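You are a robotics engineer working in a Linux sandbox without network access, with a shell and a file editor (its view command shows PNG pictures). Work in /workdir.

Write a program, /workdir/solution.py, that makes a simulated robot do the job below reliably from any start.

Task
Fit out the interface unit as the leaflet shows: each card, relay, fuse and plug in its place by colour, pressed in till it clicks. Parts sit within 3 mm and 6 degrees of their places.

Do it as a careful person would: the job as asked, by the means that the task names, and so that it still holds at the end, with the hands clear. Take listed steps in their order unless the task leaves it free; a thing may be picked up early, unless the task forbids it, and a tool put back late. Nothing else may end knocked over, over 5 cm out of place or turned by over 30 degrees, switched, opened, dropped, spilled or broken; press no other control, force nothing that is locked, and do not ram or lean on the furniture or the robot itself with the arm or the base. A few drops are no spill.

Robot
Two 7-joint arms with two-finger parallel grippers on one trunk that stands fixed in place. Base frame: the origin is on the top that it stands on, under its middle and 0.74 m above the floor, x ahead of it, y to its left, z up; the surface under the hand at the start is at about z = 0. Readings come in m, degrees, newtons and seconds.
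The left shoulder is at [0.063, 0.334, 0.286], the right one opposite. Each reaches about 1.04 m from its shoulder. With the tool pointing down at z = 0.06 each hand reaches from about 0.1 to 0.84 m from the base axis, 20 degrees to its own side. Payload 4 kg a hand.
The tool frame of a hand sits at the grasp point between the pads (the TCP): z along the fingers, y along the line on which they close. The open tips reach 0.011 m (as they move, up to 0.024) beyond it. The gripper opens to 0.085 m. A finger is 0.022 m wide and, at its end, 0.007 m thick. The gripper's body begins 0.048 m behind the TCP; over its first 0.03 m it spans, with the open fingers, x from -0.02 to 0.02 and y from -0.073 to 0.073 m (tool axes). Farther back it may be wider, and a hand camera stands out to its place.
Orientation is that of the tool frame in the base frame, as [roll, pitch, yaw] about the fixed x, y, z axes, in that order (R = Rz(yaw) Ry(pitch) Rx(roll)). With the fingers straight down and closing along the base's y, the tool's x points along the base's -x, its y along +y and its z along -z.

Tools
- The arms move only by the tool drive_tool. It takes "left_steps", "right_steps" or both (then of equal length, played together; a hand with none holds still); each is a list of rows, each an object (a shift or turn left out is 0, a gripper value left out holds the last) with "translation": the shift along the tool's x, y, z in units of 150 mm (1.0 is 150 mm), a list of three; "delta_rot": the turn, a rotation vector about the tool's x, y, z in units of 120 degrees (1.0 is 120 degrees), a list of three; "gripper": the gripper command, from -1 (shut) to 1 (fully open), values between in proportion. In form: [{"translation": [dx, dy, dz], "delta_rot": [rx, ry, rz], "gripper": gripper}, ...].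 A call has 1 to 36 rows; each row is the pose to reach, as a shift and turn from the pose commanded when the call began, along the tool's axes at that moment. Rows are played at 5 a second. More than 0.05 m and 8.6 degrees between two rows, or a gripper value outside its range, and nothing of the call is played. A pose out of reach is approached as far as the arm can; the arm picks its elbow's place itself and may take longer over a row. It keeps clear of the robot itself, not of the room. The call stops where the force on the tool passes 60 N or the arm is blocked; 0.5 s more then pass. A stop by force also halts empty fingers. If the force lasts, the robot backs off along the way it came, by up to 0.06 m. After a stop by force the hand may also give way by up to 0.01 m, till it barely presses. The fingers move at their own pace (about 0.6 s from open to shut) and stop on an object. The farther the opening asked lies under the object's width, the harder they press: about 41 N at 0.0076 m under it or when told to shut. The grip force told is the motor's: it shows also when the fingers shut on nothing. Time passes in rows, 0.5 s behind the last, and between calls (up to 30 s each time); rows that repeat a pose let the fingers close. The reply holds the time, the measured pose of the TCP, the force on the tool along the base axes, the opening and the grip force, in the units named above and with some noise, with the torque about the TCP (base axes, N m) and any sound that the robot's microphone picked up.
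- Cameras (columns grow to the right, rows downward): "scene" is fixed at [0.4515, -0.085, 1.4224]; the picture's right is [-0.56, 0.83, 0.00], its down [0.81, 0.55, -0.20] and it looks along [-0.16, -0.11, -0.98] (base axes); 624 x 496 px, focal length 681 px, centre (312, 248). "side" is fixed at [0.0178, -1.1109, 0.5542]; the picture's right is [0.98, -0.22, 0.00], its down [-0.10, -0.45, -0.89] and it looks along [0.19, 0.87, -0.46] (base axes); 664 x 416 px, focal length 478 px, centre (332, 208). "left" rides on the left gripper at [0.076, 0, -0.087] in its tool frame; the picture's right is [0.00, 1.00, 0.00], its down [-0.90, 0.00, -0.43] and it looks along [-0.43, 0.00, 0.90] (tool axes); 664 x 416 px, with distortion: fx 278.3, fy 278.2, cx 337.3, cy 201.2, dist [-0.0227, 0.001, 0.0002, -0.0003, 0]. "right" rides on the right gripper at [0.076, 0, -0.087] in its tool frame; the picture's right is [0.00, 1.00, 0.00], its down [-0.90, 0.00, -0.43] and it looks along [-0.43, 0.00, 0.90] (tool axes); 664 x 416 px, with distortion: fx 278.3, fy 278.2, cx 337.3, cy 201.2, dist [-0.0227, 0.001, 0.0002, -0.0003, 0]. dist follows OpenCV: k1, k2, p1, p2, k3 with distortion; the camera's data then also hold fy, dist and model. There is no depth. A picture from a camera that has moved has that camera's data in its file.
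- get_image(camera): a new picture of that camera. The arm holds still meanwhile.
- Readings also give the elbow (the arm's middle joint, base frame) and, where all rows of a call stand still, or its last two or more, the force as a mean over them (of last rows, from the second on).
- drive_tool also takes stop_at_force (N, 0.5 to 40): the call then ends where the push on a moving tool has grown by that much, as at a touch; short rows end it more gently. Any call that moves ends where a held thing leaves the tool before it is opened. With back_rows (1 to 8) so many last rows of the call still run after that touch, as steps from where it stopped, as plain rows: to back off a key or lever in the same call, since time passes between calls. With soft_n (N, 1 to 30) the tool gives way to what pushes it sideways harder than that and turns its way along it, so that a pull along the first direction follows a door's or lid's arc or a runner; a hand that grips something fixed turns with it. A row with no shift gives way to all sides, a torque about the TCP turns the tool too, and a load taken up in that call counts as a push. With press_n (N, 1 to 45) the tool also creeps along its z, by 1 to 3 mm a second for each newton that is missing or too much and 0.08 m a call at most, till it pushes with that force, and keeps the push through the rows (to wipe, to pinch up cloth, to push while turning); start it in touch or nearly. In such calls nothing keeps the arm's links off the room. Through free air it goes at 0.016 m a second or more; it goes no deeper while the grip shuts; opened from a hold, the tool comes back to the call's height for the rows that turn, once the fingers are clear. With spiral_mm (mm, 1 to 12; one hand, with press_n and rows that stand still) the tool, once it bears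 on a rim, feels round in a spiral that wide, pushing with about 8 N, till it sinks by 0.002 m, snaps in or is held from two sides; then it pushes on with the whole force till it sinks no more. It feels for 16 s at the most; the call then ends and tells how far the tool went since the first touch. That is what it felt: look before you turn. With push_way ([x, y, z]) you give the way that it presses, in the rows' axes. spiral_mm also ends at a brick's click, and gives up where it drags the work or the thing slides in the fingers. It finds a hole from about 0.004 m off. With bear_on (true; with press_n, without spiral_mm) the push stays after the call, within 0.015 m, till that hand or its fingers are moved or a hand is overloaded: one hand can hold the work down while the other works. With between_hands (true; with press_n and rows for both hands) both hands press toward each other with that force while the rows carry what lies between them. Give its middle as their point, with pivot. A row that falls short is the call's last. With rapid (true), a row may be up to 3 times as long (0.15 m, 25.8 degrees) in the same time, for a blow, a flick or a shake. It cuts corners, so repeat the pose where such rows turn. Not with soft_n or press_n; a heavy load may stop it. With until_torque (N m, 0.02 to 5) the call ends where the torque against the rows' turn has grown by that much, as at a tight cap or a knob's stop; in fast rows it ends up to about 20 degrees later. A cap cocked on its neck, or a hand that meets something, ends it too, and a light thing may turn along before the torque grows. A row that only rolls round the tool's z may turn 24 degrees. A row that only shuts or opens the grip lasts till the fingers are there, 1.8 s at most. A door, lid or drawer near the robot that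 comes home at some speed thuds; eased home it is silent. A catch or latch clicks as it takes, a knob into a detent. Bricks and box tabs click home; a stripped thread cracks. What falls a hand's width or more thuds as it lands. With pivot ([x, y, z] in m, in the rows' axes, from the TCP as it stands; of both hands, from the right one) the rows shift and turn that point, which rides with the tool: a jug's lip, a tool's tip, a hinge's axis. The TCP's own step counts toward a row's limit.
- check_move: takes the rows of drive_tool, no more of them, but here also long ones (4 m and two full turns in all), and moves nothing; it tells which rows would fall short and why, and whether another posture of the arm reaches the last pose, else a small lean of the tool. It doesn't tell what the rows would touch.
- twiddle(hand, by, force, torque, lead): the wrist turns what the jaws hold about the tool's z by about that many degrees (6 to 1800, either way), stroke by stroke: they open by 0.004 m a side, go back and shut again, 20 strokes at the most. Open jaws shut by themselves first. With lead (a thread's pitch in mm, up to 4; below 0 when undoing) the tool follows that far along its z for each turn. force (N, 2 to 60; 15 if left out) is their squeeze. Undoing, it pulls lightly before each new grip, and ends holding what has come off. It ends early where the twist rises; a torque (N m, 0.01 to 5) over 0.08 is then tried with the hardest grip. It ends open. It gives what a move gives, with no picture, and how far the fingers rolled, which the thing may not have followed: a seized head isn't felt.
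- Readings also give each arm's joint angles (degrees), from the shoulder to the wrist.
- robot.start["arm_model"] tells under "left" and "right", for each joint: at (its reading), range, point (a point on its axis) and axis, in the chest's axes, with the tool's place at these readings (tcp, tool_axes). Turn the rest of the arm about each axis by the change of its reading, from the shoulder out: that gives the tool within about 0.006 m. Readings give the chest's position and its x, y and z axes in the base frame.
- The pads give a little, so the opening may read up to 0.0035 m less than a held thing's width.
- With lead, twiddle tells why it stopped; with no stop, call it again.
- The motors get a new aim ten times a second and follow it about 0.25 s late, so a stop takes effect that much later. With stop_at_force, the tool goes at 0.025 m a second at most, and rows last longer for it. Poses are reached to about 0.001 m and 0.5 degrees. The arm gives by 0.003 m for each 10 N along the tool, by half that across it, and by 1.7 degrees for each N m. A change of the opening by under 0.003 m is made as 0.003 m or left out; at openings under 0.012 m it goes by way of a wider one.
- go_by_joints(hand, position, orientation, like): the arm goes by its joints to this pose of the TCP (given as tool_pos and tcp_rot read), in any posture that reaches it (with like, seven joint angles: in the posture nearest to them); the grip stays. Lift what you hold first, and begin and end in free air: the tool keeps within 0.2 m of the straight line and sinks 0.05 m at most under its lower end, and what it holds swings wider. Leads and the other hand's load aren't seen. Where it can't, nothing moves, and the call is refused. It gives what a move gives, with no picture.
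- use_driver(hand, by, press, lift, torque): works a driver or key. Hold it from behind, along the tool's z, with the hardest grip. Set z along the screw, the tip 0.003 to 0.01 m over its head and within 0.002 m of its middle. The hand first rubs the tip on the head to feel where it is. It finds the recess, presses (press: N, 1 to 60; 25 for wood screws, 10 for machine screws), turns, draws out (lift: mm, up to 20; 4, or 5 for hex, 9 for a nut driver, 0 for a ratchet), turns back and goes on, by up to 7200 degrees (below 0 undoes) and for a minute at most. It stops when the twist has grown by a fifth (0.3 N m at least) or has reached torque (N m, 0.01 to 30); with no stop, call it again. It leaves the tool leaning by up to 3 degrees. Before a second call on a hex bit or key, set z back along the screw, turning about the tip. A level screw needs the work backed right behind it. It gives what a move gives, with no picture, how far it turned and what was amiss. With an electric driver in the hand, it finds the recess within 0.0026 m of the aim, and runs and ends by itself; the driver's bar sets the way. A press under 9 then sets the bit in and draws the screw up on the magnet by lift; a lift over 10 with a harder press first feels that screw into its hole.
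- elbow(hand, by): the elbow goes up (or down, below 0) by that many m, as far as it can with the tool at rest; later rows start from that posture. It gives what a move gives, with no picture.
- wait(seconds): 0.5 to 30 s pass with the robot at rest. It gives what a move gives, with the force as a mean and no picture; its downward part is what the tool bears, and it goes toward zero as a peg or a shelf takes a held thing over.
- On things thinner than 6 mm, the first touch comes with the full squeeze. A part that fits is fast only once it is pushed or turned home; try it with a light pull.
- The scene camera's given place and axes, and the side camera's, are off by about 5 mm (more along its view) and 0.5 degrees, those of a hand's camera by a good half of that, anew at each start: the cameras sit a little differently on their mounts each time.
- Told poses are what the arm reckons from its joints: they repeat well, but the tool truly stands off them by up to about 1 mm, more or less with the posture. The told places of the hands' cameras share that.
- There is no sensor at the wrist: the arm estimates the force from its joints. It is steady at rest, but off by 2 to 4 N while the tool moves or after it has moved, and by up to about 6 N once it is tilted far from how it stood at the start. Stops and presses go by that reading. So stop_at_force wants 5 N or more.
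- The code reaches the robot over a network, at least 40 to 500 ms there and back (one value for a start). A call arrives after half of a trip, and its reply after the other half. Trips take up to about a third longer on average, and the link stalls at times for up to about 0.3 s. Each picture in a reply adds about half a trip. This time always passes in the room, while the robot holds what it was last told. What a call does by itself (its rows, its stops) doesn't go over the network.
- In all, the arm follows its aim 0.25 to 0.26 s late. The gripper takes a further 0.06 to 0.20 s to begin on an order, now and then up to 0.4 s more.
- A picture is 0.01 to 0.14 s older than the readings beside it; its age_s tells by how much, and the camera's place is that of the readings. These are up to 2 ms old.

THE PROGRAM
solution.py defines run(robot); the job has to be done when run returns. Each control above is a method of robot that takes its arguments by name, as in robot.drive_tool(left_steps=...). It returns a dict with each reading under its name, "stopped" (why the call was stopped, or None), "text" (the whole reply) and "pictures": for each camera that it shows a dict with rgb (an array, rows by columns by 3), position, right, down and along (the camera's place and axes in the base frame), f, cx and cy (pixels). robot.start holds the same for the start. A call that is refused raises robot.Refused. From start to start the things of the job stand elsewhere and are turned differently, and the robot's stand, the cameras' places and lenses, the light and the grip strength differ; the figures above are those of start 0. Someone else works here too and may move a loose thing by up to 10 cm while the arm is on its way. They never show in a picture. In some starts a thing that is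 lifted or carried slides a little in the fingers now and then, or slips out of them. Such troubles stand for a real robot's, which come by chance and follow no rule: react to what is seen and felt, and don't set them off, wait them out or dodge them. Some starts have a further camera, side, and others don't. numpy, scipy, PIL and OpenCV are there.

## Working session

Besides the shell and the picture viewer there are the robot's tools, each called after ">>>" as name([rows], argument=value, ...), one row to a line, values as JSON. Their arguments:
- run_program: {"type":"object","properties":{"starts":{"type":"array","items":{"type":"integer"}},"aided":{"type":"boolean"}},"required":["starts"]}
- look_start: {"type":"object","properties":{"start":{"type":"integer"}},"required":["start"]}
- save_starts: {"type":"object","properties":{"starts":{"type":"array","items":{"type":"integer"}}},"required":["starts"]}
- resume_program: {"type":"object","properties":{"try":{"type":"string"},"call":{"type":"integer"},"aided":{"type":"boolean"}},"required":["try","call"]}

Start 0 reads:
clock: 0.0
left_tool_pos: [0.4593, -0.0209, 0.3838]
left_tcp_rot: [179.9, 0.0, -180.0]
left_wrist_force: [0.0, 0.0, 0.0]
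left_moment: [0.0, 0.0, 0.0]
left_grip_width: 0.0853
left_grip_force: 0.0
left_joint angles: [36.1, 32.4, -11.5, 48.7, 6.3, 99.4, 135.1]
left_elbow: [0.2449, 0.202, 0.6419]
right_tool_pos: [0.388, -0.5838, 0.3777]
right_tcp_rot: [180.0, 0.0, 179.9]
right_wrist_force: [0.0, 0.0, 0.0]
right_moment: [0.0, 0.0, 0.0]
right_grip_width: 0.0853
right_grip_force: 0.1
right_joint angles: [-15.2, 14.5, 31.0, 78.3, -7.4, 89.2, -134.6]
right_elbow: [0.1629, -0.364, 0.6919]
chest position: [-0.0001, -0.0, 0.2859]
chest axes: [[1.0, 0.0, 0.0], [0.0, 1.0, 0.0], [0.0, 0.0, 1.0]]
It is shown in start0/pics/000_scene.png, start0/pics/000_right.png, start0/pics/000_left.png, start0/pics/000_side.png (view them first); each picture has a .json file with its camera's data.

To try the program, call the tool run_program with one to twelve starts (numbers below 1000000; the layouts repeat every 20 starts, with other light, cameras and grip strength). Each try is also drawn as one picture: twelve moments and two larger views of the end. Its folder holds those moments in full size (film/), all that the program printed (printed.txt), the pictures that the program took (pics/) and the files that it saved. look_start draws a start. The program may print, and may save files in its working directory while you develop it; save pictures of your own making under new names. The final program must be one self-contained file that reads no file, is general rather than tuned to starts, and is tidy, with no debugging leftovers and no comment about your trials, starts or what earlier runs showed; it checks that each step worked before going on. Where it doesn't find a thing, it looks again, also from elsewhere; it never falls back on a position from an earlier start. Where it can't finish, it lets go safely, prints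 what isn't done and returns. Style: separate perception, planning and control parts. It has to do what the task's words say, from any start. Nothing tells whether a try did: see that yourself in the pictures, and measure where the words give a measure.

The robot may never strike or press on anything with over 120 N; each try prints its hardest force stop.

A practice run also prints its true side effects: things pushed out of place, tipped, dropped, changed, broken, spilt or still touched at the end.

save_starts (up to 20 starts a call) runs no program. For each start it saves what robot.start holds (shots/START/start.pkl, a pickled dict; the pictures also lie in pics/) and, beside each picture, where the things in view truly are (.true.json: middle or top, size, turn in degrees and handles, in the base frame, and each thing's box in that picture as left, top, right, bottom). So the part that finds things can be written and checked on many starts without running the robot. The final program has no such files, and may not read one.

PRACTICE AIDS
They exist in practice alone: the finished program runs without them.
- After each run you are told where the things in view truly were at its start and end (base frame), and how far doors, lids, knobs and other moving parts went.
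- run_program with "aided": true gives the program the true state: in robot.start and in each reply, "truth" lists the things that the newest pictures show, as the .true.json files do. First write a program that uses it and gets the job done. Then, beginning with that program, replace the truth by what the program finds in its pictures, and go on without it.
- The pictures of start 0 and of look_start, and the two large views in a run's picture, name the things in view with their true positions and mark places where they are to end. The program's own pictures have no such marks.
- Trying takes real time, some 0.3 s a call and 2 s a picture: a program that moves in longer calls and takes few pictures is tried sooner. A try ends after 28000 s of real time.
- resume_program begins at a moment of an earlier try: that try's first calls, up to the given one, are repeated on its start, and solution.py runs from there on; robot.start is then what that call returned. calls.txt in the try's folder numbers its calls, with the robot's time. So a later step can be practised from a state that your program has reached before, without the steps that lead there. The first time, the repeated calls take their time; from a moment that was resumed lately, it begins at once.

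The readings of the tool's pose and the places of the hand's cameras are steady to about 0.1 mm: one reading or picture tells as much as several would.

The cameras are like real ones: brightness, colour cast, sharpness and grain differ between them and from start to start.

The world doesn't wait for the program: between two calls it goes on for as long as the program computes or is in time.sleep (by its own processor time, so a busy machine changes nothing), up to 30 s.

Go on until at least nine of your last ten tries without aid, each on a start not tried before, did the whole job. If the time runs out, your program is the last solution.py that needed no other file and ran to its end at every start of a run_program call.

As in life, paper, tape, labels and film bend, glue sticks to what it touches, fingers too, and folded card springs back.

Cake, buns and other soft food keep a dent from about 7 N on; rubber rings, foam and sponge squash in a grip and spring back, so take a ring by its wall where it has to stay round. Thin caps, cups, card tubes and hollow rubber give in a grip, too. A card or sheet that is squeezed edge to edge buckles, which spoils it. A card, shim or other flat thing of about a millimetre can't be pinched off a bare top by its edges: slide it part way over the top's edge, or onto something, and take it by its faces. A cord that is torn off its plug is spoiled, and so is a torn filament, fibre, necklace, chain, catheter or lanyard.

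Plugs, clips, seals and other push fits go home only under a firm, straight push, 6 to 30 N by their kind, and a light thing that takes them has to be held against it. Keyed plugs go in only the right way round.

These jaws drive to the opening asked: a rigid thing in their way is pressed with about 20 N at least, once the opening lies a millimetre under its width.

```bash
cd /workdir; ls -laR . | head -50; cat start0/pics/*.json; nproc; free -g; python3 -c "import cv2, scipy, numpy; print(cv2.__version__, scipy.__version__, numpy.__version__)"
```

```text
.:
total 16
drwxr-xr-x  4 agent agent 4096 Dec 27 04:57 .
drwxr-xr-x 22 root  root  4096 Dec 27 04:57 ..
drwxr-xr-x  2 agent agent 4096 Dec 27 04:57 pics
drwxr-xr-x  3 agent agent 4096 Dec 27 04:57 start0

./pics:
total 8
drwxr-xr-x 2 agent agent 4096 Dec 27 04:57 .
drwxr-xr-x 4 agent agent 4096 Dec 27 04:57 ..

./start0:
total 12
drwxr-xr-x 3 agent agent 4096 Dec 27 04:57 .
drwxr-xr-x 4 agent agent 4096 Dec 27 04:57 ..
drwxr-xr-x 2 agent agent 4096 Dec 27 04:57 pics

./start0/pics:
total 1632
drwxr-xr-x 2 agent agent   4096 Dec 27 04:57 .
drwxr-xr-x 3 agent agent   4096 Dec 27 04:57 ..
-rw-r--r-- 1 agent agent    272 Jan  1  1970 000_left.json
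-rw-r--r-- 1 agent agent 334160 Jan  1  1970 000_left.png
-rw-r--r-- 1 agent agent    275 Jan  1  1970 000_right.json
-rw-r--r-- 1 agent agent 397504 Jan  1  1970 000_right.png
-rw-r--r-- 1 agent agent    196 Jan  1  1970 000_scene.json
-rw-r--r-- 1 agent agent 497204 Jan  1  1970 000_scene.png
-rw-r--r-- 1 agent agent    198 Jan  1  1970 000_side.json
-rw-r--r-- 1 agent agent 408543 Jan  1  1970 000_side.png
{"position": [0.3829, -0.0214, 0.4707], "right": [-0.0004, 1.0, 0.0009], "down": [0.903, -0.0001, 0.4298], "along": [0.4298, 0.001, -0.903], "f": 278.3, "cx": 337.3, "cy": 201.2, "fy": 278.2, "dist": [-0.0227, 0.001, 0.0002, -0.0003, 0], "model": "radial", "age_s": 0.016}{"position": [0.3117, -0.5848, 0.4645], "right": [0.0015, 1.0, -0.0005], "down": [0.9029, -0.001, 0.4299], "along": [0.4299, -0.0011, -0.9029], "f": 278.3, "cx": 337.3, "cy": 201.2, "fy": 278.2, "dist": [-0.0227, 0.001, 0.0002, -0.0003, 0], "model": "radial", "age_s": 0.015}{"position": [0.4515, -0.085, 1.4224], "right": [-0.556, 0.8312, 0.0], "down": [0.815, 0.5452, -0.1963], "along": [-0.1632, -0.1092, -0.9805], "f": 681.4, "cx": 312.0, "cy": 248.0, "age_s": 0.112}{"position": [0.0178, -1.1109, 0.5542], "right": [0.976, -0.2176, 0.0], "down": [-0.1007, -0.4517, -0.8864], "along": [0.1928, 0.8652, -0.4628], "f": 477.9, "cx": 332.0, "cy": 208.0, "age_s": 0.106}2
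               total        used        free      shared  buff/cache   available
Mem:               3           0           3           0           0           3
Swap:              0           0           0
4.12.0 1.16.1 2.3.5
```

View /workdir/start0/pics/000_scene.png

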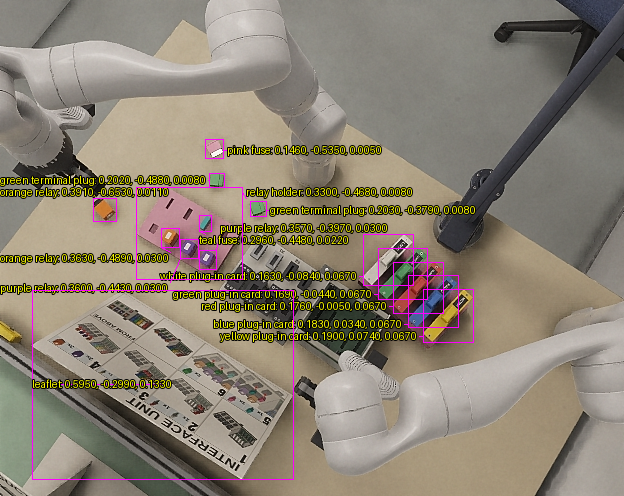

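View /workdir/start0/pics/000_right.png

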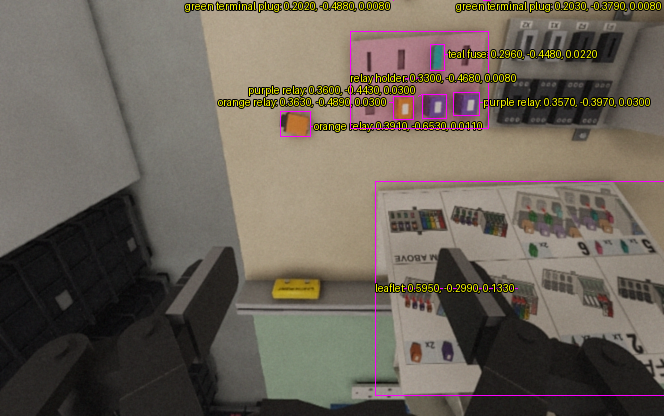

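View /workdir/start0/pics/000_left.png

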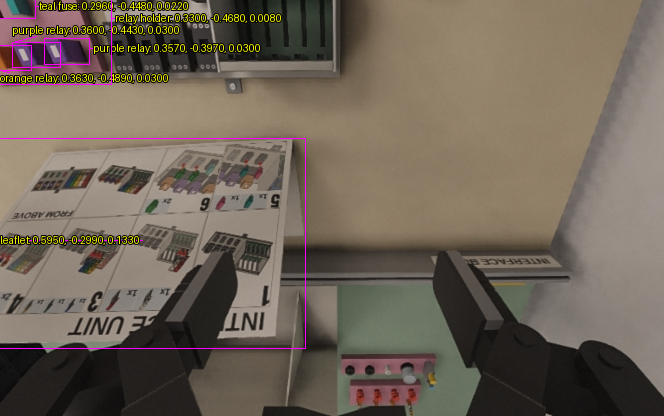

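View /workdir/start0/pics/000_side.png

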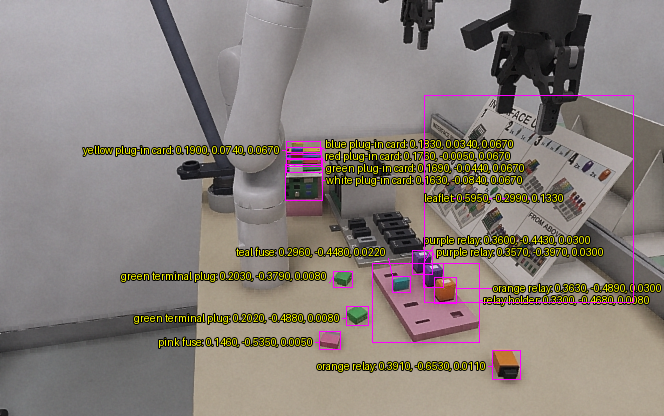

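>>> save_starts(starts=[0,1,2,3,4,5,6,7,8,9,10,11,12,13,14,15,16,17,18,19])

```text
shots/0: start.pkl, pics/000_scene.true.json, pics/000_right.true.json, pics/000_left.true.json, pics/000_side.true.json
shots/1: start.pkl, pics/000_scene.true.json, pics/000_right.true.json, pics/000_left.true.json, pics/000_side.true.json
shots/2: start.pkl, pics/000_scene.true.json, pics/000_right.true.json, pics/000_left.true.json, pics/000_side.true.json
shots/3: start.pkl, pics/000_scene.true.json, pics/000_right.true.json, pics/000_left.true.json, pics/000_side.true.json
shots/4: start.pkl, pics/000_scene.true.json, pics/000_right.true.json, pics/000_left.true.json, pics/000_side.true.json
shots/5: start.pkl, pics/000_scene.true.json, pics/000_right.true.json, pics/000_left.true.json, pics/000_side.true.json
shots/6: start.pkl, pics/000_scene.true.json, pics/000_right.true.json, pics/000_left.true.json, pics/000_side.true.json
shots/7: start.pkl, pics/000_scene.true.json, pics/000_right.true.json, pics/000_left.true.json, pics/000_side.true.json
shots/8: start.pkl, pics/000_scene.true.json, pics/000_right.true.json, pics/000_left.true.json, pics/000_side.true.json
shots/9: start.pkl, pics/000_scene.true.json, pics/000_right.true.json, pics/000_left.true.json, pics/000_side.true.json
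shots/10: start.pkl, pics/000_scene.true.json, pics/000_right.true.json, pics/000_left.true.json, pics/000_side.true.json
shots/11: start.pkl, pics/000_scene.true.json, pics/000_right.true.json, pics/000_left.true.json, pics/000_side.true.json
shots/12: start.pkl, pics/000_scene.true.json, pics/000_right.true.json, pics/000_left.true.json, pics/000_side.true.json
shots/13: start.pkl, pics/000_scene.true.json, pics/000_right.true.json, pics/000_left.true.json, pics/000_side.true.json
shots/14: start.pkl, pics/000_scene.true.json, pics/000_right.true.json, pics/000_left.true.json, pics/000_side.true.json
shots/15: start.pkl, pics/000_scene.true.json, pics/000_right.true.json, pics/000_left.true.json, pics/000_side.true.json
shots/16: start.pkl, pics/000_scene.true.json, pics/000_right.true.json, pics/000_left.true.json, pics/000_side.true.json
shots/17: start.pkl, pics/000_scene.true.json, pics/000_right.true.json, pics/000_left.true.json, pics/000_side.true.json
shots/18: start.pkl, pics/000_scene.true.json, pics/000_right.true.json, pics/000_left.true.json, pics/000_side.true.json
shots/19: start.pkl, pics/000_scene.true.json, pics/000_right.true.json, pics/000_left.true.json, pics/000_side.true.json
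```

```bash
cd /workdir; ls -la shots/0 shots/0/pics; cat shots/0/pics/000_scene.true.json; python3 -c "
import pickle
s=pickle.load(open('shots/0/start.pkl','rb'))
for k,v in s.items():
    if k=='pictures':
        for c,p in v.items(): print(c,{a:(b if a!='rgb' else b.shape) for a,b in p.items()})
    else: print(k,':',v)
"
```

```text
shots/0:
total 3352
drwxr-xr-x  3 agent agent    4096 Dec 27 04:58 .
drwxr-xr-x 22 agent agent    4096 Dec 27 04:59 ..
drwxr-xr-x  2 agent agent    4096 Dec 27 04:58 pics
-rw-r--r--  1 agent agent 3419756 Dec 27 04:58 start.pkl

shots/0/pics:
total 1640
drwxr-xr-x 2 agent agent   4096 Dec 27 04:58 .
drwxr-xr-x 3 agent agent   4096 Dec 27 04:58 ..
-rw-r--r-- 1 agent agent    272 Jan  1  1970 000_left.json
-rw-r--r-- 1 agent agent 339761 Jan  1  1970 000_left.png
-rw-r--r-- 1 agent agent   2387 Jan  1  1970 000_left.true.json
-rw-r--r-- 1 agent agent    275 Jan  1  1970 000_right.json
-rw-r--r-- 1 agent agent 403552 Jan  1  1970 000_right.png
-rw-r--r-- 1 agent agent   2481 Jan  1  1970 000_right.true.json
-rw-r--r-- 1 agent agent    196 Jan  1  1970 000_scene.json
-rw-r--r-- 1 agent agent 486761 Jan  1  1970 000_scene.png
-rw-r--r-- 1 agent agent   2661 Jan  1  1970 000_scene.true.json
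-rw-r--r-- 1 agent agent    198 Jan  1  1970 000_side.json
-rw-r--r-- 1 agent agent 401446 Jan  1  1970 000_side.png
-rw-r--r-- 1 agent agent   2662 Jan  1  1970 000_side.true.json
{"time_s": 0.0, "things": [{"name": "red plug-in card", "centre": [0.176, -0.005, 0.067], "size": [0.024, 0.12, 0.121], "yaw": -100.0, "tilt": 2, "foot_top_z": [0.006, 0.127], "box": [393, 262, 443, 313]}, {"name": "white plug-in card", "centre": [0.163, -0.084, 0.067], "size": [0.024, 0.12, 0.121], "yaw": -100.0, "tilt": 2, "foot_top_z": [0.006, 0.127], "box": [363, 234, 413, 285]}, {"name": "yellow plug-in card", "centre": [0.19, 0.074, 0.067], "size": [0.024, 0.12, 0.121], "yaw": -100.0, "tilt": 2, "foot_top_z": [0.006, 0.127], "box": [423, 289, 473, 342]}, {"name": "green plug-in card", "centre": [0.169, -0.044, 0.067], "size": [0.024, 0.12, 0.121], "yaw": -100.0, "tilt": 2, "foot_top_z": [0.006, 0.127], "box": [378, 248, 427, 299]}, {"name": "blue plug-in card", "centre": [0.183, 0.034, 0.067], "size": [0.024, 0.12, 0.121], "yaw": -100.0, "tilt": 2, "foot_top_z": [0.006, 0.127], "box": [408, 275, 458, 327]}, {"name": "orange relay", "centre": [0.363, -0.489, 0.03], "size": [0.021, 0.028, 0.044], "yaw": -86.0, "tilt": 0, "foot_top_z": [0.008, 0.052], "box": [161, 228, 179, 247]}, {"name": "purple relay", "centre": [0.357, -0.397, 0.03], "size": [0.021, 0.028, 0.044], "yaw": -86.0, "tilt": 0, "foot_top_z": [0.008, 0.052], "box": [199, 250, 216, 269]}, {"name": "purple relay", "centre": [0.36, -0.443, 0.03], "size": [0.021, 0.028, 0.044], "yaw": -86.0, "tilt": 0, "foot_top_z": [0.008, 0.052], "box": [180, 239, 198, 258]}, {"name": "orange relay", "centre": [0.391, -0.653, 0.011], "size": [0.021, 0.028, 0.044], "yaw": 77.0, "tilt": 90, "foot_top_z": [0.0, 0.021], "box": [93, 198, 116, 221]},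 {"name": "pink fuse", "centre": [0.146, -0.535, 0.005], "size": [0.011, 0.03, 0.032], "yaw": 64.0, "tilt": 87, "foot_top_z": [-0.002, 0.011], "box": [205, 139, 223, 158]}, {"name": "teal fuse", "centre": [0.296, -0.448, 0.022], "size": [0.011, 0.03, 0.032], "yaw": -86.0, "tilt": 0, "foot_top_z": [0.006, 0.038], "box": [199, 215, 211, 231]}, {"name": "green terminal plug", "centre": [0.203, -0.379, 0.008], "size": [0.015, 0.027, 0.029], "yaw": 142.0, "tilt": 90, "foot_top_z": [0.0, 0.015], "box": [250, 201, 266, 216]}, {"name": "green terminal plug", "centre": [0.202, -0.488, 0.008], "size": [0.015, 0.027, 0.029], "yaw": 117.0, "tilt": 90, "foot_top_z": [0.0, 0.015], "box": [209, 173, 224, 187]}, {"name": "relay holder", "centre": [0.33, -0.468, 0.008], "size": [0.19, 0.12, 0.016], "yaw": -86.0, "tilt": 0, "foot_top_z": [0.0, 0.016], "box": [136, 187, 242, 279]}, {"name": "leaflet", "centre": [0.595, -0.299, 0.133], "size": [0.42, 0.193, 0.265], "yaw": -87.0, "tilt": 0, "foot_top_z": [0.0, 0.265], "box": [32, 290, 293, 479]}]}stopped : None
text : clock: 0.0
left_tool_pos: [0.4593, -0.0209, 0.3838]
left_tcp_rot: [179.9, 0.0, -180.0]
left_wrist_force: [0.0, 0.0, 0.0]
left_moment: [0.0, 0.0, 0.0]
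left_grip_width: 0.0853
left_grip_force: 0.0
left_joint angles: [36.1, 32.4, -11.5, 48.7, 6.3, 99.4, 135.1]
left_elbow: [0.2449, 0.202, 0.6419]
right_tool_pos: [0.388, -0.5838, 0.3777]
right_tcp_rot: [180.0, 0.0, 179.9]
right_wrist_force: [0.0, 0.0, 0.0]
right_moment: [0.0, 0.0, 0.0]
right_grip_width: 0.0853
right_grip_force: 0.1
right_joint angles: [-15.2, 14.5, 31.0, 78.3, -7.4, 89.2, -134.6]
right_elbow: [0.1629, -0.364, 0.6919]
chest position: [-0.0001, -0.0, 0.2859]
chest axes: [[1.0, 0.0, 0.0], [0.0, 1.0, 0.0], [0.0, 0.0, 1.0]]
clock : 0.0
left_tool_pos : [0.4593, -0.0209, 0.3838]
left_tcp_rot : [179.9, 0.0, -180.0]
left_wrist_force : [0.0, 0.0, 0.0]
left_moment : [0.0, 0.0, 0.0]
left_grip_width : 0.0853
left_grip_force : 0.0
left_joint angles : [36.1, 32.4, -11.5, 48.7, 6.3, 99.4, 135.1]
left_elbow : [0.2449, 0.202, 0.6419]
right_tool_pos : [0.388, -0.5838, 0.3777]
right_tcp_rot : [180.0, 0.0, 179.9]
right_wrist_force : [0.0, 0.0, 0.0]
right_moment : [0.0, 0.0, 0.0]
right_grip_width : 0.0853
right_grip_force : 0.1
right_joint angles : [-15.2, 14.5, 31.0, 78.3, -7.4, 89.2, -134.6]
right_elbow : [0.1629, -0.364, 0.6919]
chest position : [-0.0001, -0.0, 0.2859]
chest axes : [[1.0, 0.0, 0.0], [0.0, 1.0, 0.0], [0.0, 0.0, 1.0]]
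scene {'position': array([ 0.4515, -0.085 ,  1.4224]), 'right': array([-0.556 ,  0.8312,  0.    ]), 'down': array([ 0.815 ,  0.5452, -0.1963]), 'along': array([-0.1632, -0.1092, -0.9805]), 'f': 681.4, 'cx': 312.0, 'cy': 248.0, 'age_s': 0.112, 'rgb': (496, 624, 3)}
right {'position': array([ 0.3117, -0.5848,  0.4645]), 'right': array([ 1.5e-03,  1.0e+00, -5.0e-04]), 'down': array([ 0.9029, -0.001 ,  0.4299]), 'along': array([ 0.4299, -0.0011, -0.9029]), 'f': 278.3, 'cx': 337.3, 'cy': 201.2, 'fy': 278.2, 'dist': array([-0.0227,  0.001 ,  0.0002, -0.0003,  0.    ]), 'model': 'radial', 'age_s': 0.015, 'rgb': (416, 664, 3)}
left {'position': array([ 0.3829, -0.0214,  0.4707]), 'right': array([-4.e-04,  1.e+00,  9.e-04]), 'down': array([ 9.030e-01, -1.000e-04,  4.298e-01]), 'along': array([ 0.4298,  0.001 , -0.903 ]), 'f': 278.3, 'cx': 337.3, 'cy': 201.2, 'fy': 278.2, 'dist': array([-0.0227,  0.001 ,  0.0002, -0.0003,  0.    ]), 'model': 'radial', 'age_s': 0.016, 'rgb': (416, 664, 3)}
side {'position': array([ 0.0178, -1.1109,  0.5542]), 'right': array([ 0.976 , -0.2176,  0.    ]), 'down': array([-0.1007, -0.4517, -0.8864]), 'along': array([ 0.1928,  0.8652, -0.4628]), 'f': 477.9, 'cx': 332.0, 'cy': 208.0, 'age_s': 0.106, 'rgb': (416, 664, 3)}
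arm_model : {'left': {'at': [36.14, 32.43, -11.48, 48.67, 6.25, 99.45, 135.13], 'range': [[-175.0, 175.0], [-126.0, 126.0], [-175.0, 175.0], [2.0, 145.0], [-175.0, 175.0], [-117.0, 117.0], [-175.0, 175.0]], 'point': [[0.06, 0.33, -0.1283], [0.0632, 0.3343, 0.0], [0.158, 0.273, 0.1776], [0.2446, 0.202, 0.3559], [0.3858, 0.0526, 0.3905], [0.4598, -0.0213, 0.4078], [0.4596, -0.0212, 0.2403]], 'axis': [[0.0, 0.0, -1.0], [0.5898, 0.8076, 0.0], [0.433, -0.3162, 0.8441], [0.7137, 0.6923, -0.1067], [0.6994, -0.6959, 0.1629], [0.7052, 0.709, 0.0007], [-0.0004, 0.0014, -1.0]], 'slides': [False, False, False, False, False, False, False], 'tcp': [0.4595, -0.021, 0.0983], 'tool_axes': [[-1.0, -0.0005, 0.0004], [-0.0005, 1.0, 0.0014], [-0.0004, 0.0014, -1.0]]}, 'right': {'at': [-15.16, 14.48, 31.0, 78.3, -7.38, 89.24, -134.61], 'range': [[-175.0, 175.0], [-126.0, 126.0], [-175.0, 175.0], [2.0, 145.0], [-175.0, 175.0], [-117.0, 117.0], [-175.0, 175.0]], 'point': [[0.06, -0.33, -0.1283], [0.0586, -0.3352, 0.0], [0.1077, -0.3551, 0.2037], [0.163, -0.3644, 0.4066], [0.3137, -0.5085, 0.403], [0.3881, -0.5838, 0.4015], [0.3882, -0.5837, 0.2341]], 'axis': [[0.0, 0.0, 1.0], [0.2615, 0.9652, 0.0], [-0.2414, 0.0654, -0.9682], [0.7055, 0.6969, -0.1288], [-0.7015, 0.7126, 0.0135], [0.7126, 0.7015, -0.0004], [0.0005, 0.0001, 1.0]], 'slides': [False, False, False, False, False, False, False], 'tcp': [0.3881, -0.5837, 0.092], 'tool_axes': [[-1.0, 0.001, 0.0005], [0.001, 1.0, -0.0001], [-0.0005, -0.0001, -1.0]]}}
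```

```bash
cd /workdir; mkdir -p view; python3 -c "
import pickle, numpy as np, cv2
from PIL import Image
for g in range(5):
    ims=[]
    for i in range(4*g,4*g+4):
        s=pickle.load(open(f'shots/{i}/start.pkl','rb'))
        im=s['pictures']['scene']['rgb'].copy()
        print(i, im.shape, list(s['pictures'].keys()), s['pictures']['scene']['position'], s['left_tool_pos'], s['right_tool_pos'], s['chest position'])
        im=cv2.resize(im,(936,744),interpolation=cv2.INTER_CUBIC)
        cv2.putText(im,str(i),(10,30),0,1,(255,255,0),2)
        ims.append(im)
    Image.fromarray(np.vstack([np.hstack(ims[:2]),np.hstack(ims[2:])])).save(f'view/scenes{g}.png')
"
```

```text
0 (496, 624, 3) ['scene', 'right', 'left', 'side'] [ 0.4515 -0.085   1.4224] [0.4593, -0.0209, 0.3838] [0.388, -0.5838, 0.3777] [-0.0001, -0.0, 0.2859]
1 (496, 624, 3) ['scene', 'right', 'left', 'side'] [-0.0636 -0.1177  1.1363] [0.446, 0.1124, 0.3168] [0.3884, -0.2474, 0.3857] [0.0001, -0.0001, 0.2859]
2 (496, 624, 3) ['scene', 'right', 'left', 'side'] [-0.1457 -0.1333  1.0798] [0.4429, 0.1223, 0.318] [0.4626, -0.2857, 0.3588] [0.0001, -0.0001, 0.2857]
3 (496, 624, 3) ['scene', 'right', 'left', 'side'] [0.0812 0.0984 1.1446] [0.4064, 0.6332, 0.2953] [0.375, 0.0343, 0.345] [0.0001, -0.0001, 0.2857]
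4 (496, 624, 3) ['scene', 'right', 'left', 'side'] [0.2483 0.3443 1.1606] [0.1702, 0.6616, 0.3816] [0.3757, 0.0132, 0.3339] [0.0, 0.0, 0.2857]
5 (496, 624, 3) ['scene', 'right', 'left', 'side'] [-0.1414  0.231   1.4564] [0.4798, 0.4048, 0.3061] [0.3732, -0.0497, 0.3065] [0.0001, -0.0, 0.2858]
6 (496, 624, 3) ['scene', 'right', 'left', 'side'] [-0.0206  0.0269  1.1207] [0.4062, 0.3617, 0.3304] [0.3764, 0.0013, 0.3856] [0.0002, 0.0001, 0.286]
7 (496, 624, 3) ['scene', 'right', 'left', 'side'] [0.0402 0.1191 1.0607] [0.4541, -0.0715, 0.3956] [0.3592, -0.5142, 0.3789] [0.0001, -0.0001, 0.2855]
8 (496, 624, 3) ['scene', 'right', 'left', 'side'] [ 0.2915 -0.1557  1.1585] [0.5378, -0.0752, 0.2865] [0.3761, -0.5014, 0.3759] [0.0001, 0.0001, 0.2859]
9 (496, 624, 3) ['scene', 'right', 'left', 'side'] [-0.0108 -0.1495  1.0719] [0.4125, 0.2034, 0.3541] [0.4476, -0.1046, 0.3198] [0.0, 0.0001, 0.2858]
10 (496, 624, 3) ['scene', 'right', 'left', 'side'] [-0.128  -0.0277  1.1215] [0.4174, 0.3483, 0.3315] [0.3694, -0.0723, 0.3472] [-0.0001, 0.0003, 0.2859]
11 (496, 624, 3) ['scene', 'right', 'left', 'side'] [-0.093  -0.0957  1.0905] [0.3631, 0.2824, 0.3503] [0.3739, -0.0425, 0.3533] [-0.0, 0.0, 0.2858]
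12 (496, 624, 3) ['scene', 'right', 'left', 'side'] [ 0.1137 -0.0162  1.1503] [0.4208, 0.1851, 0.3637] [0.4337, -0.1521, 0.3455] [-0.0001, 0.0, 0.2858]
13 (496, 624, 3) ['scene', 'right', 'left', 'side'] [0.0055 0.2832 1.1578] [0.3999, 0.4387, 0.3166] [0.3707, 0.064, 0.2984] [0.0, -0.0, 0.2858]
14 (496, 624, 3) ['scene', 'right', 'left', 'side'] [0.0146 0.2276 1.1414] [0.4488, 0.3065, 0.3495] [0.3741, -0.0346, 0.3228] [0.0, -0.0002, 0.2858]
15 (496, 624, 3) ['scene', 'right', 'left', 'side'] [-0.0186  0.1061  1.1266] [0.4401, 0.1332, 0.3352] [0.4033, -0.2204, 0.3841] [0.0, -0.0001, 0.2859]
16 (496, 624, 3) ['scene', 'right', 'left', 'side'] [ 0.2807 -0.0952  1.1362] [0.4559, -0.0596, 0.3885] [0.4151, -0.5615, 0.3194] [0.0, 0.0001, 0.2858]
17 (496, 624, 3) ['scene', 'right', 'left', 'side'] [0.0324 0.0996 1.113 ] [0.447, 0.1077, 0.2941] [0.4667, -0.2786, 0.3563] [0.0001, 0.0, 0.2858]
18 (496, 624, 3) ['scene', 'right', 'left', 'side'] [-0.0437 -0.2185  1.0904] [0.3633, 0.2818, 0.3754] [0.4445, -0.1166, 0.2871] [-0.0001, -0.0001, 0.2859]
19 (496, 624, 3) ['scene', 'right', 'left', 'side'] [-0.1277  0.3613  1.0943] [0.361, 0.4519, 0.365] [0.3731, 0.0476, 0.2655] [-0.0, -0.0001, 0.2857]
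```

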